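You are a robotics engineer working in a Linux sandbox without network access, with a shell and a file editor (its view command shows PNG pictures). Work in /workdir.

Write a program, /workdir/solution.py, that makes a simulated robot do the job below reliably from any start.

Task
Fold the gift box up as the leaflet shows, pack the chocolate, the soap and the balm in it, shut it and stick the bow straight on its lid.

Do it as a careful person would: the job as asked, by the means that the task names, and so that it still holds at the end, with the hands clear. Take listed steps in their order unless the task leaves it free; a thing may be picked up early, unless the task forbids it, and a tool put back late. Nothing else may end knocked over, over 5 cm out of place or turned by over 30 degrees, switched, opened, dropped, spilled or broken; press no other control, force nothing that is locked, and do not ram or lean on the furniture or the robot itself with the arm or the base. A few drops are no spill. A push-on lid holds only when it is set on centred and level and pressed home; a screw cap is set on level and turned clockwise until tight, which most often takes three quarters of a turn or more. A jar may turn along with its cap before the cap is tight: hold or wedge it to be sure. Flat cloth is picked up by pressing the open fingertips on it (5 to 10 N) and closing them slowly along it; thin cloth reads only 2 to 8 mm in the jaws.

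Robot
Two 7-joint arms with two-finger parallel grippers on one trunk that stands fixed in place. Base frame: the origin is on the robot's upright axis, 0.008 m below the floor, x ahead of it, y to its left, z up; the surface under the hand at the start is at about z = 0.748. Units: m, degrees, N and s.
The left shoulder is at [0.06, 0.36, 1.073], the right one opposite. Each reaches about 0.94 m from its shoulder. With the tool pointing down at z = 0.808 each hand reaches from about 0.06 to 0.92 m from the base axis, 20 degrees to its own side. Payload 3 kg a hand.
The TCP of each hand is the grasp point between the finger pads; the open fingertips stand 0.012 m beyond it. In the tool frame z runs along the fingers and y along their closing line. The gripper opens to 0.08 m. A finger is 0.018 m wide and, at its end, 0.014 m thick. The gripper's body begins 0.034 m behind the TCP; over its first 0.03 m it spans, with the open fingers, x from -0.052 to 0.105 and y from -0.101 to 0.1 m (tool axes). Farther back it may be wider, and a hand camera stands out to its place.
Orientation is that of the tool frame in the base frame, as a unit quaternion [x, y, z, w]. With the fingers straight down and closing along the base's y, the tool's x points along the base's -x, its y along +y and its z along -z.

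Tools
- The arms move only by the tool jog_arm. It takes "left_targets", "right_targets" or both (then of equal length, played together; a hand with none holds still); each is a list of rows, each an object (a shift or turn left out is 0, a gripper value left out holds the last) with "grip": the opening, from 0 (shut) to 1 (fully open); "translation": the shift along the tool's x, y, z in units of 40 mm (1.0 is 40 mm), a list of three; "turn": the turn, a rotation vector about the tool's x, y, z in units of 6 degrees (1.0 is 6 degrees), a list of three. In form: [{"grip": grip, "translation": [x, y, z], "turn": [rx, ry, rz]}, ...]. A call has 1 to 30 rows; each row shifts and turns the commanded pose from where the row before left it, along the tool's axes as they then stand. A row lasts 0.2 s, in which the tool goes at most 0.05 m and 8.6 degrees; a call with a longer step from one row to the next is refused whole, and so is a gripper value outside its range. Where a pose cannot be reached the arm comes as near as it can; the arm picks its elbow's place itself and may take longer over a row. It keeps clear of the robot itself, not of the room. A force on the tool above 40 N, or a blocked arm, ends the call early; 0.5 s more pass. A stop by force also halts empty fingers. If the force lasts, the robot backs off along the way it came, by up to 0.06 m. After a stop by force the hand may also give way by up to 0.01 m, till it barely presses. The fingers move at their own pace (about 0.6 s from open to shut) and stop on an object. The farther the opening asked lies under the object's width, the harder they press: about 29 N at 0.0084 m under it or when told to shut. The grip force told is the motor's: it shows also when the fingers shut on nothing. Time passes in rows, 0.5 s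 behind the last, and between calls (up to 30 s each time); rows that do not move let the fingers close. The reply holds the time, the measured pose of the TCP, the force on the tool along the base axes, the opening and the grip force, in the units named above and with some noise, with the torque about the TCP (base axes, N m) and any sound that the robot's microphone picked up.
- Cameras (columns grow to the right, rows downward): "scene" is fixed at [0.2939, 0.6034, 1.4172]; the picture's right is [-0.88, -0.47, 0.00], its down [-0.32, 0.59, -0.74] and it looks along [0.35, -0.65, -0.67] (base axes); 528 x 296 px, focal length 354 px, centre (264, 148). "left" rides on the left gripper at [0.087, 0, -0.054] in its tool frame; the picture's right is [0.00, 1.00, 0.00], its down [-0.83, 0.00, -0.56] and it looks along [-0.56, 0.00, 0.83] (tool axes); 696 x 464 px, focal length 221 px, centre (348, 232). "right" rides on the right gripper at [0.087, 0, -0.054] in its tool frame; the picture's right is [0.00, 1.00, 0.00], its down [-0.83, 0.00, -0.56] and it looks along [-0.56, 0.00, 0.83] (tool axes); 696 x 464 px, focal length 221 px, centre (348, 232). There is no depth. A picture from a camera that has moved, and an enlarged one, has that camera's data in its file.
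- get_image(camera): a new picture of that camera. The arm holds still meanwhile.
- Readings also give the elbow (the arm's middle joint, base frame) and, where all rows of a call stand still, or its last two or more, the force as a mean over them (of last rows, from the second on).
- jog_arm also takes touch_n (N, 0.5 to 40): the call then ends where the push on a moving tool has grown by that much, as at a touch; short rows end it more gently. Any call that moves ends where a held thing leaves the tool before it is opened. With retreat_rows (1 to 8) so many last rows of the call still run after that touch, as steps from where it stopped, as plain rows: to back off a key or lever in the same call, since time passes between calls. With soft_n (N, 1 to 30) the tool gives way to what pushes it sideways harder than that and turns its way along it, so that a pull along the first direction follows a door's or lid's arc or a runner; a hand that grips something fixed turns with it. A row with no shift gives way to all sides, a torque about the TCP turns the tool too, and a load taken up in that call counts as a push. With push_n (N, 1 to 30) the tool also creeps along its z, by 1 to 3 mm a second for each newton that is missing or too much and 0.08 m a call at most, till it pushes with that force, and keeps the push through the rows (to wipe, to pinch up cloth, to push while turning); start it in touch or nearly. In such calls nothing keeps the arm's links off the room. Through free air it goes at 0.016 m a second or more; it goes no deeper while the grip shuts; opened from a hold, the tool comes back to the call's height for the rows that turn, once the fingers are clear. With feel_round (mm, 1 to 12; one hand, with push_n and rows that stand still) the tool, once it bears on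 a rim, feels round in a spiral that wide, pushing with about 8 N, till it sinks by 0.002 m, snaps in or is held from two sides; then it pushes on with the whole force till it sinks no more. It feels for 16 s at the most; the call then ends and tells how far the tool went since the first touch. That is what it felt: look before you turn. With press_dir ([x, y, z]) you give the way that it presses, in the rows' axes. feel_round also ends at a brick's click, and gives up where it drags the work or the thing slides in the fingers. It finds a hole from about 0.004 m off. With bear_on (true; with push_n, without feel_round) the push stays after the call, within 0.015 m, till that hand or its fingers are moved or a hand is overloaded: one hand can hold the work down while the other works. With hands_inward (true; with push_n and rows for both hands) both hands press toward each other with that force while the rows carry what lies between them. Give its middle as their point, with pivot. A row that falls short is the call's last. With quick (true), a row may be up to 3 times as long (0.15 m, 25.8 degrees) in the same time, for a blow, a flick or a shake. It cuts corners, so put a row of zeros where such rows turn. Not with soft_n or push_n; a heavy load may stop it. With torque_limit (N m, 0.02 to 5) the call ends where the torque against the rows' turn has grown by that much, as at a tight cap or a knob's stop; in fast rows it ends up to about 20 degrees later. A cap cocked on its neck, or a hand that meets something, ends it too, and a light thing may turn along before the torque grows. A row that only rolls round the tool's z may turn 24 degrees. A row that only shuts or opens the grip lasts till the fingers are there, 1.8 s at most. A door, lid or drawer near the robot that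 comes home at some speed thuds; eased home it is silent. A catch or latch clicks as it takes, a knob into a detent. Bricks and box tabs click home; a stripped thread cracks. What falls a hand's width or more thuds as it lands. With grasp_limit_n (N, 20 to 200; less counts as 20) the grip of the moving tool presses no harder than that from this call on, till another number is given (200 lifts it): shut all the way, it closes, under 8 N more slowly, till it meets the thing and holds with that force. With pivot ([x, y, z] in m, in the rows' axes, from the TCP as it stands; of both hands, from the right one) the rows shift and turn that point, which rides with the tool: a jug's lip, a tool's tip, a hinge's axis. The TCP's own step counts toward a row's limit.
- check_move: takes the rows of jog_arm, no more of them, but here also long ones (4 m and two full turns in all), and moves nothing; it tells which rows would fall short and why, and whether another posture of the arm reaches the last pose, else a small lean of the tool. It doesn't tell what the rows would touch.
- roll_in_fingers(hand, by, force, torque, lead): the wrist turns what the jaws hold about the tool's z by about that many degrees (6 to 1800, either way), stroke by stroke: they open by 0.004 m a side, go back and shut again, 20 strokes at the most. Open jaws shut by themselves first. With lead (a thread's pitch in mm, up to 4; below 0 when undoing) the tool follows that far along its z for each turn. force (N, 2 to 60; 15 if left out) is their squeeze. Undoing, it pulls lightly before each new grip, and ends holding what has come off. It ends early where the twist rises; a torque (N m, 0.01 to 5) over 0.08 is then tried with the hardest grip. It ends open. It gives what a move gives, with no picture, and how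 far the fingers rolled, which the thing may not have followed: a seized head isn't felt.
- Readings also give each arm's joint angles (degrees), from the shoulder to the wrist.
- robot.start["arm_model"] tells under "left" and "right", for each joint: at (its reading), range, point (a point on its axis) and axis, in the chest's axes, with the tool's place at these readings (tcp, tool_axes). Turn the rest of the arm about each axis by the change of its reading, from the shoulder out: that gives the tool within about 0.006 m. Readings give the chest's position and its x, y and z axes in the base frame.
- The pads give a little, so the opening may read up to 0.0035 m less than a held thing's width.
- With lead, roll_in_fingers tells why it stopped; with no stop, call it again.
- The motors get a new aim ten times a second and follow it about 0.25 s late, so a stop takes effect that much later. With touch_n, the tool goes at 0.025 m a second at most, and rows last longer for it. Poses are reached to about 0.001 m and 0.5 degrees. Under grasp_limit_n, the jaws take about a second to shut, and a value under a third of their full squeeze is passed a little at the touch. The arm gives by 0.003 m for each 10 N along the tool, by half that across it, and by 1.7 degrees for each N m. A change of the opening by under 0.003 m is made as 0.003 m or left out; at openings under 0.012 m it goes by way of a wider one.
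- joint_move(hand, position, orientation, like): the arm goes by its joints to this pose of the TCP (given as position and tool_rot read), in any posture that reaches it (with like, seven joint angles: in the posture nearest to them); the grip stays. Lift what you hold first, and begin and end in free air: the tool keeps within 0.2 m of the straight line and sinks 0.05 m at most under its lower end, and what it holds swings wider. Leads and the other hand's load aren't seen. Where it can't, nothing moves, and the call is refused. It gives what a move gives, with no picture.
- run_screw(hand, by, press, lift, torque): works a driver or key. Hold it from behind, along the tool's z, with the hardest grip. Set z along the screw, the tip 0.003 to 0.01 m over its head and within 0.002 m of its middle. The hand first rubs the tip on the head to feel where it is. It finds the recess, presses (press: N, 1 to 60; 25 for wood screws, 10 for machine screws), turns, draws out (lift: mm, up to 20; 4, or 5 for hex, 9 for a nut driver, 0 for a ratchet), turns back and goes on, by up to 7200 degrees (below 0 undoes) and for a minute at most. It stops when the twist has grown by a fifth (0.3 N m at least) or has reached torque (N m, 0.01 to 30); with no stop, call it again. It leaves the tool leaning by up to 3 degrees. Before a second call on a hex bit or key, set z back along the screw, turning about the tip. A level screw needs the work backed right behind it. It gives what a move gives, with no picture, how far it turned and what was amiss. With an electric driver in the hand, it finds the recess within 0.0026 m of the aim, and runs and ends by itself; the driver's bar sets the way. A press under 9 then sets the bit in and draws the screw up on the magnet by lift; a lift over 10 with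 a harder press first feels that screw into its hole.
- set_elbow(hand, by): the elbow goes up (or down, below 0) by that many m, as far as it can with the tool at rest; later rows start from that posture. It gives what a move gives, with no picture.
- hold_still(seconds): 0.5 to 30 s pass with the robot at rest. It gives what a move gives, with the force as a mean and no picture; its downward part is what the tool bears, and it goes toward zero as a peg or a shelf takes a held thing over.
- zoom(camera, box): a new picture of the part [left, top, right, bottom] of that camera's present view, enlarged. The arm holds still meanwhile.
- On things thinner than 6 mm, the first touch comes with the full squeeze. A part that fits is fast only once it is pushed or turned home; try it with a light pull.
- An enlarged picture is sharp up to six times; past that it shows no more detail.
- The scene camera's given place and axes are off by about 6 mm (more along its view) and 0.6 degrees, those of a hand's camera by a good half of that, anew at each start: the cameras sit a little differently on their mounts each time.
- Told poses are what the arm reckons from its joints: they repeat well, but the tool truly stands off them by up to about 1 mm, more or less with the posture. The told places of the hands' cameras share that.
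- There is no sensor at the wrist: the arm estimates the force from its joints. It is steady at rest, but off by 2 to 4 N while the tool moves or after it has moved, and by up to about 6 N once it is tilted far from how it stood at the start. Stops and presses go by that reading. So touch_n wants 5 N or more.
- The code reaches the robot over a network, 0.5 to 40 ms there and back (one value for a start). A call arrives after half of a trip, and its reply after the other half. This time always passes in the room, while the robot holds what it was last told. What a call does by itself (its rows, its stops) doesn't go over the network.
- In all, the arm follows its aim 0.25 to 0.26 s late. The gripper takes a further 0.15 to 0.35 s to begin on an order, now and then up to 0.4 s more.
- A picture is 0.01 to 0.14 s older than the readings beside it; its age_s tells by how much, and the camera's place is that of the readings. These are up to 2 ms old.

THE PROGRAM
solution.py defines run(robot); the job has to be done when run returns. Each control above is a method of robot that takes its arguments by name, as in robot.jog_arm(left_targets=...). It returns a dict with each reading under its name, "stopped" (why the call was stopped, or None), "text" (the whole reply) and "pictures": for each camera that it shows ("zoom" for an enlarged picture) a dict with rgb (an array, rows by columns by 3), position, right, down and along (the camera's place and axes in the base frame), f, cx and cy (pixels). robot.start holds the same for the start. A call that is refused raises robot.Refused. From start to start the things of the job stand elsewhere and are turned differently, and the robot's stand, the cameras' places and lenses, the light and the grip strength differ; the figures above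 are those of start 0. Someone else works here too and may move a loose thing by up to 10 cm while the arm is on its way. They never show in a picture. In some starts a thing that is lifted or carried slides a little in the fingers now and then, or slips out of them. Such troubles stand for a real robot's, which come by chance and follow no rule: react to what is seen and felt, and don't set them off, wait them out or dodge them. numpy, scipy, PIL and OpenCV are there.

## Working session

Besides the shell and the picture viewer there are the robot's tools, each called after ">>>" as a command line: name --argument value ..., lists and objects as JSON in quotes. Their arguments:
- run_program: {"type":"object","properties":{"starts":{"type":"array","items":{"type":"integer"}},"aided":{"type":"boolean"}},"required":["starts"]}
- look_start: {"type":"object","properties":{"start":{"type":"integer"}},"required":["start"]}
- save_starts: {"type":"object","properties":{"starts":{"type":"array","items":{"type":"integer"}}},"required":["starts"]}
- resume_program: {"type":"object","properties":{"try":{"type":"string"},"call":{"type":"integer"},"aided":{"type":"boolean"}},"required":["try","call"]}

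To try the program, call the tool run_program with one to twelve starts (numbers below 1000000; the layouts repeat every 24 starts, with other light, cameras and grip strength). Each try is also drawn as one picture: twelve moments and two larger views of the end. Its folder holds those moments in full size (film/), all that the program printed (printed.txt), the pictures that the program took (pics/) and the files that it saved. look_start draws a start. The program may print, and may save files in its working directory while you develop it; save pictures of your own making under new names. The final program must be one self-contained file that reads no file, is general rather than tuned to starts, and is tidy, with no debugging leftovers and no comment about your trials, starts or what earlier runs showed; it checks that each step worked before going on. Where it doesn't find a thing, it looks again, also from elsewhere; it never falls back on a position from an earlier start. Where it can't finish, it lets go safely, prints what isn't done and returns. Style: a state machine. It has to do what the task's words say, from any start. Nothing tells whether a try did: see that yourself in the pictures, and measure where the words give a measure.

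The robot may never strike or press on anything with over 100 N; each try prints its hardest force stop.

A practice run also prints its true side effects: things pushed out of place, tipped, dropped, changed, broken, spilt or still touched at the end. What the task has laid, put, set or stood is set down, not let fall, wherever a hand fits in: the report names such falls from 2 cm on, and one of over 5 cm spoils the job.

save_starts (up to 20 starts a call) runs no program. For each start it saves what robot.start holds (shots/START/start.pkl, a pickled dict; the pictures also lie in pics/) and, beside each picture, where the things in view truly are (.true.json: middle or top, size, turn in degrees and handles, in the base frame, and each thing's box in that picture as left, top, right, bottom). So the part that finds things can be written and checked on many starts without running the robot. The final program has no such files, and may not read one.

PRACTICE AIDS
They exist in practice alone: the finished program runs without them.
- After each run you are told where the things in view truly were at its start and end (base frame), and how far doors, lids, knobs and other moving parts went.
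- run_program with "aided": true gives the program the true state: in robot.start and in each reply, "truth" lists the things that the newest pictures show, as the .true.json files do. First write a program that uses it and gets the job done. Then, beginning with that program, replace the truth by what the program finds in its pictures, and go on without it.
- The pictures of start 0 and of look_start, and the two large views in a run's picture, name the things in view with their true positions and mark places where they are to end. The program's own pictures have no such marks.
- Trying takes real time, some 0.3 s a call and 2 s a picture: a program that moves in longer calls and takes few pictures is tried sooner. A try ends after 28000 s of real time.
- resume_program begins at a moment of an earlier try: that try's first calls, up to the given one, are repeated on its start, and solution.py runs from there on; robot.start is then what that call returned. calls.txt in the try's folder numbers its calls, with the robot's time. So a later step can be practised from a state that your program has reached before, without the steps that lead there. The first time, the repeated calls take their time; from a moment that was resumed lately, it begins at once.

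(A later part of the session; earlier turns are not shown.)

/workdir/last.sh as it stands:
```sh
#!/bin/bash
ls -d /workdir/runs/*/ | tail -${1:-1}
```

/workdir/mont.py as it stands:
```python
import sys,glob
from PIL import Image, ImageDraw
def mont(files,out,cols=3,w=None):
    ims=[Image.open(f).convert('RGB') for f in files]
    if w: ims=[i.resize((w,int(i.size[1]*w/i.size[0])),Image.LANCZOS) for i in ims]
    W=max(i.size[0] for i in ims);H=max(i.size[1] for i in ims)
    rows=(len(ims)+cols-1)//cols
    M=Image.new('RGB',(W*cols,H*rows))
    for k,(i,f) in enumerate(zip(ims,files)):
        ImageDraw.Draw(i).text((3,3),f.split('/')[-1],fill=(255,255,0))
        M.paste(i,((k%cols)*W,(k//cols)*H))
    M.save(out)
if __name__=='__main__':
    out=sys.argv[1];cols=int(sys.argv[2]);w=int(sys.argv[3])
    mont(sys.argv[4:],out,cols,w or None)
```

```bash
cd /workdir && cat mk.sh show.sh && cat lib.py && cat exp.py
```

```text
#!/bin/bash
cd /workdir; cat "$@" > solution.py; python3 -m py_compile solution.py
#!/bin/bash
cd /workdir; d=$(./last.sh); cat $d/log.txt; grep -a -A12 Traceback $d/printed.txt | tail -1; tail -1 $d/calls.txt | cut -c1-80
f=$(ls $d/pics/*zoom.png 2>/dev/null | tail -${1:-3}); [ -n "$f" ] && python3 mont.py tmp/m.png ${2:-${1:-3}} 480 $f
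import numpy as np, cv2, json
from scipy.spatial.transform import Rotation as Rot, Slerp

def A(*v): return np.array(v, float)
def unit(v):
    v=np.asarray(v,float); return v/np.linalg.norm(v)
def rot(axis,deg): return Rot.from_rotvec(unit(axis)*np.radians(deg)).as_matrix()
X,Y,Z=np.eye(3)
def frame(z,y=None,x=None):
    z=unit(z)
    if y is not None:
        y=unit(y-z*np.dot(y,z)); return np.c_[np.cross(y,z),y,z]
    x=unit(x-z*np.dot(x,z)); return np.c_[x,np.cross(z,x),z]
DOWN=frame(-Z,Y)
def ang(Ra,Rb): return np.degrees(Rot.from_matrix(Ra.T@Rb).magnitude())

class Arms:
    def __init__(s,robot):
        s.robot=robot; s.r=robot.start; s.truth={}
        s.grip={h:min(1,s.r[h+'_width']/0.08) for h in('left','right')}
        s.cmd={}
        s.take(robot.start); s.sync()
    def take(s,r):
        if 'left_position' in r: s.r=r
        for t in r.get('truth') or []: s.truth[t['name']]=t
        return r
    def pose(s,h): return A(*s.r[h+'_position']),Rot.from_quat(s.r[h+'_tool_rot']).as_matrix()
    def sync(s):
        for h in('left','right'): s.cmd[h]=s.pose(h)
    def rows(s,h,poses):
        p,R=s.cmd[h]; out=[]
        for q in poses:
            row={'translation':(R.T@(q[0]-p)/0.04).tolist(),'turn':(np.degrees(Rot.from_matrix(R.T@q[1]).as_rotvec())/6).tolist()}
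            if len(q)>2 and q[2] is not None: row['grip']=float(np.clip(q[2]/0.08,0,1))
            out.append(row); p,R=q[0],q[1]
        return out
    def play(s,paths,**kw):
        n=len(next(iter(paths.values()))); i=0
        while i<n:
            args={h+'_targets':s.rows(h,P[i:i+30]) for h,P in paths.items()}
            r=s.take(s.robot.jog_arm(**args,**kw))
            for h,P in paths.items(): s.cmd[h]=P[i:i+30][-1][:2]
            if r['stopped'] or 'out of reach' in r['text']:
                s.sync()
                if 'left the tool' in (r['stopped'] or ''):
                    i+=int(r['stopped'].split()[3])-1; print('slip',r['t'])
                    return s.go(**{h:P[i:] for h,P in paths.items()},**kw)
                if 'touch_n' not in kw: raise RuntimeError(r['stopped'] or r['text'][r['text'].find('out of reach')-12:][:300])
                break
            i+=30
        return r
    def go(s,step=0.04,turn=8,**kw):
        goals={h:kw.pop(h) for h in('left','right') if h in kw}
        goals={h:(g if isinstance(g,list) else [g]) for h,g in goals.items()}
        m=len(next(iter(goals.values())))
        paths={h:[] for h in goals}; cur={h:s.cmd[h] for h in goals}
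        for k in range(m):
            n=max(1,*[int(np.ceil(max(np.linalg.norm(g[k][0]-cur[h][0])/step,ang(g[k][1],cur[h][1])/turn)-1e-6)) for h,g in goals.items()])
            for h,g in goals.items():
                p,R=cur[h]; q=g[k]; rv=Rot.from_matrix(R.T@q[1]).as_rotvec()
                for i in range(1,n+1):
                    paths[h].append((p+(q[0]-p)*i/n,R@Rot.from_rotvec(rv*i/n).as_matrix(),q[2] if len(q)>2 else None))
                cur[h]=q[:2]
        return s.play(paths,**kw)
def project(pic,P):
    d=np.asarray(P,float)-pic['position']
    z=d@pic['along']
    return np.stack([pic['cx']+pic['f']*(d@pic['right'])/z,pic['cy']+pic['f']*(d@pic['down'])/z],-1)
LOG=open('log.txt','w')
def ex(*a,**k): pass
def log(*a): print(*a,file=LOG,flush=True)
SH={'front wall':'f','back wall':'b','lid':'lid','tuck flap':'tuck'}
for m in('left','right'): SH.update({m+' outer wall':m[0]+'o',m+' wall top':m[0]+'t',m+' inner wall':m[0]+'i',m+' front ear':m[0]+'fe',m+' back ear':m[0]+'be',m+' lid wing':m[0]+'w'})
def short(n): return SH.get(n[9:],n)
HAND={1:'right',-1:'left'}
class Box:
    def __init__(s,o,yaw,side=1): s.o=o; s.yaw=yaw; s.R=rot(Z,yaw); s.side=side
    @staticmethod
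    def of(t): return Box(A(*t['centre']),t['yaw'])
    def mirror(s,side): return Box(s.o,s.yaw,side)
    def moved(s,u,v,yaw): return Box(s.P(A(u,v,0)),s.yaw+yaw)
    def P(s,p): return s.o+s.R@(A(*p)*A(s.side,1,1))/1000
    def loc(s,p): return s.R.T@(A(*p)-s.o)*1000*A(s.side,1,1)
    def at(s,p,R,w=None,off=(0,0,0)):
        p=A(*p)-R@A(*off)
        if s.side<0: R=np.diag([-1,1,1])@R@np.diag([1,-1,1])
        return s.P(p),s.R@R,None if w is None else w/1000
_last={}
def state(a,tag,B=None,hands='lr',r=None,j=False):
    r=r or a.r
    T={t['name']:t for t in r.get('truth') or []}
    def el(*ns):
        for n in ns:
            if 'gift box '+n in T:
                x=B.R.T@A(*T['gift box '+n]['axis']); return np.degrees(np.arctan2(x[2],x[1]))%180
    e=el('left back ear','right back ear')
    if 'gift box back wall' not in T and e is not None: T['gift box back wall']={'now':e}
    s=' '.join(f"{short(n)}={t['now']:.0f}" for n,t in sorted(T.items()) if 'now' in t and abs(t['now']-_last.get(n,0))>1.5 and not _last.update({n:t['now']}))
    b=T.get('gift box'); q=a.r
    extra=[l[:100] for l in r['text'].split('\n') if not l.startswith(('t:','left_','right_','chest','left joints','right joints','taken','mean','stops so'))]
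    extra=['TOUCH' if 'as much as was asked' in l else l for l in extra]
    f=lambda v,d=0:','.join(f'{x+0.0:.{d}f}' for x in np.round(v,d))
    pos=' '.join(f"{h[0].upper()}[{f(B.loc(q[h+'_position']),1)}]F[{f(B.R.T@A(*q[h+'_force']))}]w{q[h+'_width']*1000:.1f}"+(f"J[{f(q[h+'_joint angles'])}]" if j else '') for h in('left','right') if h[0] in hands)
    log(tag,q['t'],s,'|',b and f"{f(B.loc(b['centre']))} y{b['yaw']-B.yaw:.0f} t{b['tilt']}",pos,*extra)
def snap(a,B,c=(0,0,60),rad=0.2):
    pic=SCENE
    P=B.P(c); x,y=project(pic,P); k=rad*pic['f']/((P-pic['position'])@pic['along'])
    a.take(a.robot.zoom(camera='scene',box=[max(0,int(x-k)),max(0,int(y-k*0.56)),min(528,int(x+k)),min(296,int(y+k*0.56))]))
def PF(th,u,r=48):
    d=rot(X,-th)@-Y
    return A(u,-56,0)+d*r,frame(-d,x=-X)
def PW(th,be,cam=-1,u=118):
    d=rot(X,th)@Y; e=rot(X,th+be)@Y
    return A(u,56,0)+d*60+e*72,frame(-X,x=e*cam)
def up(q,dz=0,tilt=0):
    R=rot(X,tilt); c=A(0,-56,0)
    return R@(q[0]-c)+c+A(0,0,dz),R@q[1]
SCENE={'position':A(*[0.5578, -0.1585, 1.7776]),'right':A(*[0.8122, -0.5833, 0.0]),'down':A(*[-0.5707, -0.7946, -0.207]),'along':A(*[0.1207, 0.1681, -0.9783]),'f':291.0,'cx':264.0,'cy':148.0}
def HOLD(th=90,r=47,u=-60,lean=15):
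    W=rot(X,90-th); R=rot(Y,-lean)@frame(-Z,x=-X)
    return A(u,-56,0)+W@(Z*47-R[:,2]*(r-47)),W@R
def tipped(q,deg):
    R=rot(X,-deg); c=A(0,56,0)
    return R@(q[0]-c)+c,R@q[1]
def EAR(s,al,e=36,gap=0):
    R=rot(Z,-25 if s<0 else 0)@rot(Y,58 if s<0 else 66)@frame(-Z,x=-X)
    d=rot(Z,-al*s)@X; n=rot(Z,-al*s)@Y*s
    return A(83.5,56*s,37)+d*e+n*(1+gap+14*abs(n@R[:,1])+9*abs(n@R[:,0]))-R[:,2]*12,R
def CHAIN(th,r=103,tilt=40):
    R=rot(Z,-20)@rot(Y,tilt)@frame(-Z,x=-X)
    return A(85.7,-30,0)+rot(Y,-th)@A(r,0,-1)-R@A(9,0,12),R
def jm(a,h,q,like):
    a.take(a.robot.joint_move(hand=h,position=q[0].tolist(),orientation=Rot.from_matrix(q[1]).as_quat().tolist(),like=like)); a.cmd[h]=q[:2]
def SWEEP(s,al): return EAR(s,al,np.interp(al,[0,20,40,60,80,100,110],[38,31,27,25,28,36,38]))
def SR(tilt): return rot(Y,tilt)@frame(-Z,x=-Y)
def PUSH(u,z,w=56,tilt=25,v=0):
    R=SR(tilt); return A(u,v,z)-R@A(0,w/2+14,12),R,w
def ROLL(phi,r,tilt,w=None,v=0):
    f=np.radians(phi); R=SR(tilt)
    c=A(85.7-4.7*np.sin(f/2)-r*np.sin(f)+.75*np.cos(f),v,60+4.7*np.cos(f/2)+r*np.cos(f)+.75*np.sin(f))
    w=w or (86.5-c[0])/np.cos(np.radians(tilt))
    return c-R@A(0,w/2,12),R,w
EDGE={0: (0.434, 0.0), 1: (0.452, 5.0), 2: (0.426, 2.5), 3: (0.452, -2.5), 4: (0.456, 7.0), 5: (0.48, -4.5), 6: (0.484, -2.25), 7: (0.476, -4.25), 8: (0.452, -2.5), 9: (0.43, -1.0), 10: (0.486, -6.0), 11: (0.462, 1.0), 12: (0.474, -2.75), 13: (0.49, -4.5), 14: (0.462, -1.5), 15: (0.484, -3.0), 16: (0.486, 0.75), 17: (0.454, -0.75), 18: (0.492, -3.25), 19: (0.47, -2.25), 20: (0.498, -2.5), 21: (0.466, 3.5), 22: (0.47, 6.0), 23: (0.426, 1.25)}
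LAY= {0: [0.557, 0.116, 0.749], 1: [0.582, 0.228, 0.731], 2: [0.564, 0.259, 0.732], 3: [0.592, 0.191, 0.742], 4: [0.582, 0.233, 0.744], 5: [0.632, 0.195, 0.735], 6: [0.598, 0.089, 0.746], 7: [0.611, 0.29, 0.739], 8: [0.588, 0.176, 0.743], 9: [0.591, 0.204, 0.732], 10: [0.603, 0.24, 0.749], 11: [0.606, 0.251, 0.739], 12: [0.595, 0.128, 0.749], 13: [0.629, 0.231, 0.743], 14: [0.595, 0.267, 0.743], 15: [0.627, 0.254, 0.738], 16: [0.619, 0.119, 0.748], 17: [0.584, 0.095, 0.746], 18: [0.65, 0.252, 0.75], 19: [0.6, 0.074, 0.739], 20: [0.624, 0.213, 0.741], 21: [0.58, 0.16, 0.74], 22: [0.625, 0.227, 0.738], 23: [0.594, 0.216, 0.732]}
def NIP(s,u,v,w,h=34):
    """tip edge of the inner pad (the one nearer the box middle) at u, |v|"""
    R=rot(Z,-25 if s<0 else 0)@rot(Y,58 if s<0 else 66)@frame(-Z,x=-X)
    return A(u,v*s,h)-R@A(0,-s*w/2,12),R,w
import pickle
_take=Arms.take; _ST=[]
def _tk(s,r):
    if 'left_position' in r:
        _ST.append({k:v for k,v in r.items() if k!='pictures'}); pickle.dump(_ST,open('states.pkl','wb'))
    return _take(s,r)
Arms.take=_tk
DRY=False
```

```bash
cd /workdir && cat job.py && cat t1_051.py && cat t1.py
```

```text
#JOB
def ER(s): return rot(Z,-25)@rot(Y,58)@frame(-Z,x=-X) if s<0 else rot(Z,-5)@rot(Y,68)@frame(-Z,x=-X)@rot(Z,-6)
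def NIP(s,u,v,w,h=36):
    R=ER(s); return A(u,v*s,h)-R@A(0,-s*w/2,12),R,w
def EAR(s,al,e=36,gap=0):
    R=ER(s); d=rot(Z,-al*s)@X; n=rot(Z,-al*s)@Y*s
    return A(83.5,56*s,37)+d*e+n*(1+gap+14*abs(n@R[:,1])+9*abs(n@R[:,0]))-R[:,2]*12,R
def seen(a,z):
    B=Box.of(a.truth['gift box']); B.o[2]=z; return B
def held(a,h):
    if a.r[h+'_width']<0.001: raise RuntimeError('missed')
def slide(a):
    B=Box.of(a.truth['gift box']); ex(B,touch='rbe lbe ro lo rt lt ri li')
    s=min(LAY,key=lambda k:np.linalg.norm(A(*LAY[k])-B.o)); x0,al=EDGE[s]
    G=Box(A(x0,B.o[1],B.o[2]),al-90).moved(0,72,0)
    D=frame(-Z,x=-Y)
    sp=lambda B,s,z:B.at((s*147.5,71,z),D,0,(0,0,12))
    a.go(left=sp(B,-1,100),right=sp(B,1,100),step=0.048); a.go(left=sp(B,-1,6),right=sp(B,1,6))
    a.go(left=sp(B,-1,-4),right=sp(B,1,-4),step=0.004)
    path=[Box(B.o+(G.o-B.o)*k,B.yaw+(G.yaw-B.yaw)*k) for k in np.linspace(0,1,11)]; ex(G,off=1)
    a.go(left=[sp(b,-1,-3) for b in path],right=[sp(b,1,-3) for b in path])
    a.go(left=sp(G.moved(0,10,0),-1,60),right=sp(G.moved(0,10,0),1,60))
    if DRY: a.robot.truth=None; a.truth['gift box']={'centre':G.o,'yaw':G.yaw}
    return seen(a,B.o[2])
def walls(a,B):
    ex(B,off=0,touch='f')
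    L=lambda f,dz=0,t=0:B.at(*up(PF(f,68),dz,t),0)
    W=lambda th,be,dz=0,t=0,u=118,w=0:B.at(*up(PW(th,be,u=u),dz,t),w)
    a.go(left=[B.at(*up(PF(60,0,110),60),50),B.at(*PF(15,68,100),50)],right=[B.at((200,100,200),frame(-Z-X,x=-Y),60),W(0,0,140,0,190,60)])
    a.go(left=B.at(*PF(15,68),50),step=0.02); a.go(left=L(15)); held(a,'left'); ex(B,off=1)
    a.go(left=[L(15,210)]*2,right=[W(0,0,210,-19.5,170,60),W(0,0,210,-19.5,118,60)],step=0.03)
    a.go(right=W(0,0,210,-19.5)); held(a,'right')
    K=((12,15,12,120,-3),(15,50,12,40,0),(15,70,11,30,0),(15,90,10,30,0),(15,105,8,30,0),(15,120,5,30,0),(15,132,3,35,0),(15,142,2,40,0))
    a.go(left=[L(f,dz,t) for f,th,be,dz,t in K],right=[W(th,be,dz,t) for f,th,be,dz,t in K],turn=6)
    a.take(a.robot.hold_still(seconds=12)); state(a,'b141',B,'r',j=True)
    K=((125,2,30),(110,2,20),(95,2,10),(84,2,-1))
    a.go(left=[L(15,k[2]) for k in K],right=[W(*k) for k in K]); ex(B,off=0,b=84,f=15,touch='f rw')
    a.go(right=W(84,2,w=70)); a.go(right=W(84,2,u=200,w=70)); state(a,'b',B,'')
    ex(B,f=90); a.go(left=[L(f,-2) for f in(30,45,60,75,90)]); a.take(a.robot.hold_still(seconds=4)); state(a,'f90',B,'l',j=True)
    ex(B,f=52); a.go(left=[L(f,-1) for f in(75,62,51)]); a.go(left=B.at(*PF(51,68),50)); state(a,'f',B,'')
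    a.go(left=B.at(*PF(51,68,170),50))
LIKE={'hold':[-17,50,58,125,-100,45,20],'ears':[4,30,23,137,133,39,4]}
def mover(a,B,h): return lambda L,**k:a.go(**{h:[B.at(*q[:2],q[2] if len(q)>2 else 0) for q in L]},**k)
def wait(a,s): a.take(a.robot.hold_still(seconds=s))
def hold(a,B,f):
    h=HAND[-B.side]; go=mover(a,B,h)
    jm(a,h,B.at(*HOLD(f,140)),LIKE['hold'])
    go([(*HOLD(f),50)],step=0.03); go([HOLD(f)]); state(a,'pinch',B,h[0],j=True); held(a,h); ex(B,f=90)
    go([up(HOLD(t),z) for t,z in zip(np.linspace(f,90,4),(0,-1,-2,-3))])
def side(a,B):
    h=HAND[B.side]; o=HAND[-B.side]; go=mover(a,B,h); m=h[0]
    E=lambda touch='',**k:ex(B,touch='f b '+' '.join(m+t for t in touch.split()),**{n if n=='b' else m+n:v for n,v in k.items()})
    jm(a,h,B.at(*up(EAR(-1,0,110,10),150)),LIKE['ears']); E('fe')
    go([up(EAR(-1,0,80,10),40),EAR(-1,0,70,10),EAR(-1,0,36,8)]); E('fe',fe=138)
    go([SWEEP(-1,al) for al in(20,40,60,80,100,115)]+[EAR(-1,al,30) for al in(128,139)]); wait(a,5); state(a,'fe',B,m,j=True); E('fe',fe=80)
    go([EAR(-1,al,30) for al in(120,100,85,75)]+[EAR(-1,90,36,75),EAR(1,0,80,20),EAR(1,0,42,14)]); E('be',b=92,be=25)
    go([EAR(1,al,e) for al,e in((0,42),(20,40),(40,36))]); E('be',be=100)
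    go([EAR(1,al,e) for al,e in((60,34),(80,32),(100,32))]); E('be',be=138,b=87)
    go([EAR(1,al,e) for al,e in((115,30),(128,28),(139,27))]); wait(a,5); state(a,'be',B,m,j=True); E('be',be=80)
    go([EAR(1,al,30) for al in(120,100,85,75)]+[EAR(1,90,36,75)]); state(a,'off',B,''); ex(B,off=1)
    R=CHAIN(0)[1]; H=lambda t,z=-3:B.at(*up(HOLD(t),z),0); T=lambda u,z:B.at((u,-30,z),R,0,(9,0,12))
    a.go(**{o:[H(90,0)]+[B.at(*tipped(HOLD(90),18),0)]*2,h:[T(225,60),T(222,18),T(204,18)]}); state(a,'under',B,m)
    a.go(**{o:H(90),h:B.at(*CHAIN(20),0)},turn=4); state(a,'scoop',B,''); ex(B,off=0); E('i t o',o=45)
    go([CHAIN(t) for t in range(30,91,10)]); wait(a,2); state(a,'up',B,'')
    go([CHAIN(65),CHAIN(40),CHAIN(30,150)]); state(a,'rel',B,''); E('w i t o')
    if B.side>0:
        R=rot(Y,75)@frame(-Z,x=-X)
        go([(A(215,40,130),R),(A(165,125,130),R),(A(120,125,130),R)]); go([(A(120,60,130),R)],step=0.02)
        go([(A(120,100,130),R)],step=0.01); go([(A(165,100,135),R)]); state(a,'back',B,'')
    go([(A(230,0,130),SR(25),56)]); E('fe be i t o',o=90,t=45,i=45)
    go([PUSH(205,60),PUSH(170,60)]+[PUSH(*p) for p in((145,82),(115,96),(85,98),(60,92),(45,80))])
    go([ROLL(*k) for k in((90,32,25,56),(90,32,25,48),(90,32,25),(105,32,20))]); state(a,'105',B,m)
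    for k in((120,33,15),(135,34,11),(150,36,8),(165,38,4)): go([ROLL(*k)])
    go([(A(83.4,0,36),SR(0),0)]); state(a,'shut',B)
    go([(A(83.4,0,25),SR(0),9)]); state(a,'seat',B,m)
    for z in(22,19,16,13):
        go([(A(83.4,0,z),SR(0),14)]); state(a,f'z{z}',B,m,j=z==22)
        if 'click' in a.r['text']: break
    go([(A(83.4,0,32),SR(0),40),(A(83.4,0,100),SR(0),40),(A(200,-30,150),SR(15),40)]); state(a,'done',B,''); E(o=90,t=90,i=90,fe=90,be=90)
    go=mover(a,B,o); go([HOLD(90)]); go([(*HOLD(90),40)]); go([(*HOLD(90,140),40),(A(-200,-56,160),HOLD()[1],40)])
HINGE=A(0,56,60)
def DIR(a): return rot(X,a)@Y
def TUCK(a,t,u=45,r=46): return HINGE+X*u+DIR(a)*110+DIR(a+t)*r,frame(-DIR(a+t),x=X)
def WING(a,g,e=0,skew=25):
    d=rot(DIR(a),-g)@X; k=np.radians(skew); z=-d*np.cos(k)-DIR(a)*np.sin(k)
    return HINGE+X*77.5+DIR(a)*76+d*39-z*e,frame(z,x=d)
def NIPW(a,u,n=35):
    f=np.clip(a+40,116,177); m=DIR(f+90); t=np.radians(np.interp(a,[66,120],[20,35])); R=frame(-X+m*np.tan(t),x=DIR(f)); w=46.7/np.cos(t)
    return HINGE+X*u+DIR(a)*110+m*46+DIR(a+90)*(n-35)-R@A(0,-w/2,12),R,w
def tuck(a,B):
    go=mover(a,B,'left'); ex(B,touch='f tuck')
    go([(A(200,-30,260),SR(0),70)]); jm(a,'left',B.at(*TUCK(87,0,r=110)),LIKE['hold'])
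    go([(*TUCK(87,0),70)],step=0.03); go([TUCK(87,0)]); state(a,'pinch',B,'l',j=True); held(a,'left'); ex(B,lid=-50,tuck=108)
    go([TUCK(87-52*k,108*k) for k in np.linspace(0,1,9)[1:]]); wait(a,4); state(a,'fold',B,'l',j=True); ex(B,lid=-30,tuck=61)
    go([TUCK(87-52*k,108*k) for k in(0.85,0.7,0.56)]); go([(*TUCK(58,60),60)]); go([(*TUCK(58,60,r=100),60),(*TUCK(58,60,250,100),60)]); state(a,'off',B,'')
def let_go(a,B):
    go=mover(a,B,HAND[-B.side]); go([HOLD(90)]); go([(*HOLD(90),40)]); go([(*HOLD(90,140),40),(A(-200,-56,160),HOLD()[1],40)])
ITEM={'chocolate':(42,16,-30.5,4,29),'balm':(46,17,28,26,31),'soap':(54,18,24,-14,31)}
def pack(a,B,n):
    w,h,u,v,z=ITEM[n]; t=a.truth[n]; I=Box(A(*t['centre']),t['yaw']); go=mover(a,I,'right'); dv=10*(n=='soap'); R=rot(X,8*(n=='balm'))@SR(0)
    go([(A(0,dv,110),R,w+20)]); t=a.truth[n]; I=Box(A(*t['centre']),t['yaw']); go=mover(a,I,'right'); go([(A(0,dv,40),R,w+20)]); go([(A(0,dv,16-h/2),R,w+20)],touch_n=8)
    go([(A(0,dv,16-h/2),R,0)],grasp_limit_n=20); state(a,n,B,'r',j=True); log(a.r['right_grasp_force'])
    a.go(right=[I.at((0,dv,95),R,0),B.at((200,-10,105),R,0),B.at((u,-10,100),R,0),B.at((u,v,55),R,0),B.at((u,v,z+8),R,0)],step=0.03); go=mover(a,B,'right')
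    go([(A(u,v,z),R)],step=0.003); state(a,'down',B,'r'); w=a.r['right_width']*1000+5
    go([(A(u,v,z),R,w)]); go([(A(u,v,50),R,w),(A(u,-10,110),R,w)]); log(B.loc(a.truth[n]['centre']),a.truth[n]['yaw'])
def wings(a,B,la):
    both=lambda L,**k:a.go(**{h:[B.mirror(s).at(*q[:2],q[2] if len(q)>2 else 0) for q in L] for s,h in HAND.items()},**k); ex(B,touch='lw rw lid')
    for s,h in HAND.items(): jm(a,h,B.mirror(s).at(*up(WING(la,0,80),50)),[-45,80,70,95,-5,65,-80])
    both([(*WING(la,0,50),60),(*WING(la,0),60)],step=0.03,grasp_limit_n=200); both([WING(la,0)]); state(a,'pinch',B,j=True); ex(B,lid=-37)
    both([WING(50,10)])
    for s,h in HAND.items():
        go=mover(a,B.mirror(s),h); ex(B,**{h[0]+'w':100}); go([WING(50,g) for g in np.linspace(25,100,6)]); wait(a,4); state(a,'fold',B,j=True); ex(B,**{h[0]+'w':50})
        go([WING(50,g) for g in np.linspace(85,35 if s>0 else 52,4)])
    ex(B,lid=-19); both([WING(68,52)]); state(a,'rest',B,j=True); both([(*WING(68,52),30)]); both([(*WING(68,52,50),30),(WING(68,52,50)[0]+A(110,0,50),SR(45),30)]); state(a,'off',B,'')
def wings2(a,B,la):
    both=lambda L,**k:a.go(**{h:[B.mirror(s).at(*q[:2],q[2] if len(q)>2 else 0) for q in L] for s,h in HAND.items()},**k); ex(B,touch='lw rw lid tuck',lw=52,rw=52,lid=la-87)
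    for s,h in HAND.items(): jm(a,h,B.mirror(s).at(*up(NIPW(la,180,0),40)),[-20,50,30,95,50,70,10])
    both([NIPW(la,128,20)]); state(a,'pre',B,j=True); ex(B,lw=104,rw=104)
    both([NIPW(la,*k) for k in((100,35),(69,35))],step=0.008); state(a,'in',B,j=True)
    for k in(0.33,0.66,1):
        ex(B,off=1); both([NIPW(la+(140-la)*f,69) for f in k-A(0.22,0.11,0)],step=0.01); state(a,'roll',B,j=k==1)
    ex(B,off=0,lid=53,lw=88,rw=88); both([NIPW(140,97)],step=0.006); state(a,'out',B); ex(B,lid=75)
    both([NIPW(150,97),NIPW(162,97)],step=0.01); wait(a,6); state(a,'down',B,j=True); ex(B,off=1)
    both([NIPW(t,97) for t in(150,138,122)],step=0.01); both([NIPW(118,170)]); state(a,'off',B,''); ex(B,off=0,lid=50)
def CUP(a,t,d,w=None,tilt=35):
    R=frame(DIR(270+tilt),x=-X); n=DIR(a+t+90); m=DIR(a+90)
    p=HINGE+X*30+DIR(a)*110+DIR(a+t)*d-n*(0.75+14*max(0,-n@R[:,1]))
    w=w or -((p-HINGE)@m+0.75)/(R[:,1]@m)
    return p-R@A(0,-w/2,12),R,w
def PRESS(a,l,w=45,tilt=35):
    R=frame(DIR(270+tilt),x=-X); return HINGE+X*30+DIR(a)*l-DIR(a+90)*0.75-R@A(0,w/2,12),R,w
def STOP(v=56.5,z=42):
    R=rot(Z,22)@rot(Y,64)@frame(-Z,x=-X); return A(51,v,z)-R@A(9,-14,12),R,0
def shut(a,B,la):
    B=B.mirror(-1); L=mover(a,B,'left'); R=mover(a,B,'right'); ex(B,touch='b tuck lid')
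    jm(a,'left',B.at(STOP()[0]+A(150,30,110),STOP()[1]),[-15,72,35,75,30,90,50]); L([(STOP()[0]+A(40,30,10),STOP()[1]),STOP(70)]); L([STOP()],step=0.01); state(a,'stop',B,'l',j=True)
    q=up(CUP(la,57,36,70),40); jm(a,'right',B.at(q[0]+A(-150,-60,20),q[1]),LIKE['hold']); R([(*q,70)])
    for k in((la,57,36,76),(la+1,75,36,76),(la+2,95,36,76),(la+3,113,36,60),(max(la+4,144),113,35),(151,113,32),(158,110,28)):
        ex(B,lid=k[0]-87,tuck=k[1]); R([CUP(*k)],step=0.012); state(a,f'cup{k[:2]}',B,'r',j=k[0]==158)
    R([PRESS(158,98)],step=0.01); state(a,'free',B,'r')
    for k in(168,176,180,182):
        ex(B,lid=k-87,tuck=90); R([PRESS(k,98)],touch_n=15); state(a,f'p{k}',B,'r')
    wait(a,6); state(a,'held',B,'r'); R([PRESS(172,98)],step=0.004); state(a,'172',B,'r'); R([up(PRESS(172,98),100)]); L([STOP(90)]); state(a,'off',B,'')
    a.go(left=B.at((250,100,200),STOP()[1]),right=B.at((-200,-100,240),PRESS(0,0)[1]))
    for i in range(3): wait(a,4); state(a,'w',B,'')
def run(robot):
    a=Arms(robot); B=seen(a,0.739); ex(B,f=90,b=87,lid=-28,tuck=57,touch='f',**{m+n:90 for m in'lr' for n in('fe','be','o','t','i')})
    wings2(a,B,66)
    jm(a,'right',B.at((280,-50,250),frame(-Z,x=X-Y)),[0,30,20,120,-20,45,10]); B=seen(a,0.739)
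    assert DRY or a.truth['gift box lid']['now']>31
    shut(a,B,132 if DRY else 91+a.truth['gift box lid']['now']); snap(a,B)
HINGE=A(0,56,60)
def DIR(a): return rot(X,a)@Y
def TUCK(a,t,u=45,r=46): return HINGE+X*u+DIR(a)*110+DIR(a+t)*r,frame(-DIR(a+t),x=X)
def WING(a,g,e=0,skew=25):
    d=rot(DIR(a),-g)@X; k=np.radians(skew); z=-d*np.cos(k)-DIR(a)*np.sin(k)
    return HINGE+X*77.5+DIR(a)*76+d*39-z*e,frame(z,x=d)
def NIPW(a,u,n=35):
    f=np.clip(a+40,116,177); m=DIR(f+90); t=np.radians(np.interp(a,[66,120],[20,35])); R=frame(-X+m*np.tan(t),x=DIR(f)); w=46.7/np.cos(t)
    return HINGE+X*u+DIR(a)*110+m*46+DIR(a+90)*(n-35)-R@A(0,-w/2,12),R,w
def tuck(a,B):
    go=mover(a,B,'left'); ex(B,touch='f tuck')
    go([(A(200,-30,260),SR(0),70)]); jm(a,'left',B.at(*TUCK(87,0,r=110)),LIKE['hold'])
    go([(*TUCK(87,0),70)],step=0.03); go([TUCK(87,0)]); state(a,'pinch',B,'l',j=True); held(a,'left'); ex(B,lid=-50,tuck=108)
    go([TUCK(87-52*k,108*k) for k in np.linspace(0,1,9)[1:]]); wait(a,4); state(a,'fold',B,'l',j=True); ex(B,lid=-30,tuck=61)
    go([TUCK(87-52*k,108*k) for k in(0.85,0.7,0.56)]); go([(*TUCK(58,60),60)]); go([(*TUCK(58,60,r=100),60),(*TUCK(58,60,250,100),60)]); state(a,'off',B,'')
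def let_go(a,B):
    go=mover(a,B,HAND[-B.side]); go([HOLD(90)]); go([(*HOLD(90),40)]); go([(*HOLD(90,140),40),(A(-200,-56,160),HOLD()[1],40)])
ITEM={'chocolate':(42,16,-30.5,4,29),'balm':(46,17,28,26,31),'soap':(54,18,24,-14,31)}
def pack(a,B,n):
    w,h,u,v,z=ITEM[n]; t=a.truth[n]; I=Box(A(*t['centre']),t['yaw']); go=mover(a,I,'right'); dv=10*(n=='soap'); R=rot(X,8*(n=='balm'))@SR(0)
    go([(A(0,dv,110),R,w+20)]); t=a.truth[n]; I=Box(A(*t['centre']),t['yaw']); go=mover(a,I,'right'); go([(A(0,dv,40),R,w+20)]); go([(A(0,dv,16-h/2),R,w+20)],touch_n=8)
    go([(A(0,dv,16-h/2),R,0)],grasp_limit_n=20); state(a,n,B,'r',j=True); log(a.r['right_grasp_force'])
    a.go(right=[I.at((0,dv,95),R,0),B.at((200,-10,105),R,0),B.at((u,-10,100),R,0),B.at((u,v,55),R,0),B.at((u,v,z+8),R,0)],step=0.03); go=mover(a,B,'right')
    go([(A(u,v,z),R)],step=0.003); state(a,'down',B,'r'); w=a.r['right_width']*1000+5
    go([(A(u,v,z),R,w)]); go([(A(u,v,50),R,w),(A(u,-10,110),R,w)]); log(B.loc(a.truth[n]['centre']),a.truth[n]['yaw'])
def wings(a,B,la):
    both=lambda L,**k:a.go(**{h:[B.mirror(s).at(*q[:2],q[2] if len(q)>2 else 0) for q in L] for s,h in HAND.items()},**k); ex(B,touch='lw rw lid')
    for s,h in HAND.items(): jm(a,h,B.mirror(s).at(*up(WING(la,0,80),50)),[-45,80,70,95,-5,65,-80])
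    both([(*WING(la,0,50),60),(*WING(la,0),60)],step=0.03,grasp_limit_n=200); both([WING(la,0)]); state(a,'pinch',B,j=True); ex(B,lid=-37)
    both([WING(50,10)])
    for s,h in HAND.items():
        go=mover(a,B.mirror(s),h); ex(B,**{h[0]+'w':100}); go([WING(50,g) for g in np.linspace(25,100,6)]); wait(a,4); state(a,'fold',B,j=True); ex(B,**{h[0]+'w':50})
        go([WING(50,g) for g in np.linspace(85,35 if s>0 else 52,4)])
    ex(B,lid=-19); both([WING(68,52)]); state(a,'rest',B,j=True); both([(*WING(68,52),30)]); both([(*WING(68,52,50),30),(WING(68,52,50)[0]+A(110,0,50),SR(45),30)]); state(a,'off',B,'')
def wings2(a,B,la):
    both=lambda L,**k:a.go(**{h:[B.mirror(s).at(*q[:2],q[2] if len(q)>2 else 0) for q in L] for s,h in HAND.items()},**k); ex(B,touch='lw rw lid tuck',lw=52,rw=52,lid=la-87)
    for s,h in HAND.items(): jm(a,h,B.mirror(s).at(*up(NIPW(la,180,0),40)),[-20,50,30,95,50,70,10])
    both([NIPW(la,128,20)]); state(a,'pre',B,j=True); ex(B,lw=104,rw=104)
    both([NIPW(la,*k) for k in((100,35),(69,35))],step=0.008); state(a,'in',B,j=True)
    for k in(0.33,0.66,1):
        ex(B,off=1); both([NIPW(la+(140-la)*f,69) for f in k-A(0.22,0.11,0)],step=0.01); state(a,'roll',B,j=k==1)
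    ex(B,off=0,lid=53,lw=88,rw=88); both([NIPW(140,97)],step=0.006); state(a,'out',B); ex(B,lid=75)
    both([NIPW(150,97),NIPW(162,97)],step=0.01); wait(a,6); state(a,'down',B,j=True); ex(B,off=1)
    both([NIPW(t,97) for t in(150,138,122)],step=0.01); both([NIPW(118,170)]); state(a,'off',B,''); ex(B,off=0,lid=50)
def CUP(a,t,d,w=None,tilt=35):
    R=frame(DIR(270+tilt),x=-X); n=DIR(a+t+90); m=DIR(a+90)
    p=HINGE+X*30+DIR(a)*110+DIR(a+t)*d-n*(0.75+14*max(0,-n@R[:,1]))
    w=w or -((p-HINGE)@m+0.75)/(R[:,1]@m)
    return p-R@A(0,-w/2,12),R,w
def PRESS(a,l,w=45,tilt=35):
    R=frame(DIR(270+tilt),x=-X); return HINGE+X*30+DIR(a)*l-DIR(a+90)*0.75-R@A(0,w/2,12),R,w
def STOP(v=56.5,z=42):
    R=rot(Z,22)@rot(Y,64)@frame(-Z,x=-X); return A(51,v,z)-R@A(9,-14,12),R,0
def shut(a,B,la):
    B=B.mirror(-1); L=mover(a,B,'left'); R=mover(a,B,'right'); ex(B,touch='b tuck lid')
    jm(a,'left',B.at(STOP()[0]+A(150,30,110),STOP()[1]),[-15,72,35,75,30,90,50]); L([(STOP()[0]+A(40,30,10),STOP()[1]),STOP(70)]); L([STOP()],step=0.01); state(a,'stop',B,'l',j=True)
    q=up(CUP(la,57,36,70),40); jm(a,'right',B.at(q[0]+A(-150,-60,20),q[1]),LIKE['hold']); R([(*q,70)])
    for k in((la,57,36,76),(la+1,75,36,76),(la+2,95,36,76),(la+3,113,36,60),(max(la+4,144),113,35),(151,113,32),(158,110,28)):
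        ex(B,lid=k[0]-87,tuck=k[1]); R([CUP(*k)],step=0.012); state(a,f'cup{k[:2]}',B,'r',j=k[0]==158)
    R([PRESS(158,98)],step=0.01); state(a,'free',B,'r')
    for k in(168,176,180,182):
        ex(B,lid=k-87,tuck=90); R([PRESS(k,98)],touch_n=15); state(a,f'p{k}',B,'r')
    wait(a,6); state(a,'held',B,'r'); R([PRESS(172,98)],step=0.004); state(a,'172',B,'r'); R([up(PRESS(172,98),100)]); L([STOP(90)]); state(a,'off',B,'')
    a.go(left=B.at((250,100,200),STOP()[1]),right=B.at((-200,-100,240),PRESS(0,0)[1]))
    for i in range(3): wait(a,4); state(a,'w',B,'')
def run(robot):
    a=Arms(robot); B=Box(A(0.599,0.067,0.739),-88)
    def bow(tag):
        t=a.truth['bow']; state(a,tag,B,'r'); log('   ',np.round(B.loc(t['centre'])),t['yaw'],t['tilt'],t['foot_top_z'],a.r['right_grasp_force']); return Box(A(*t['centre']),t['yaw'])
    R=SR(0); Rb=rot(X,-7)@R; go=mover(a,B,'right')
    go([(A(21,0,80.5),Rb,38)],step=0.002); bow('press'); wait(a,3); bow('w'); z=85
    go([(A(21,0,z),Rb,38)]); go([(A(21,0,z),Rb,70)]); bow('open')
    go([(A(50,0,z),Rb,70)],step=0.005); bow('shove'); go([(A(10,0,z),Rb,70)],step=0.005); bow('shove')
    go([(A(21,0,130),Rb,70),(A(21,125,100),R,70),(A(21,125,50),R,70)]); go([(A(21,125,130),R,70),(A(21,-40,130),R,70),(A(21,-75,70),rot(X,40)@R,70)]);a.take(robot.zoom(camera='right',box=[248,60,448,200]))
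```

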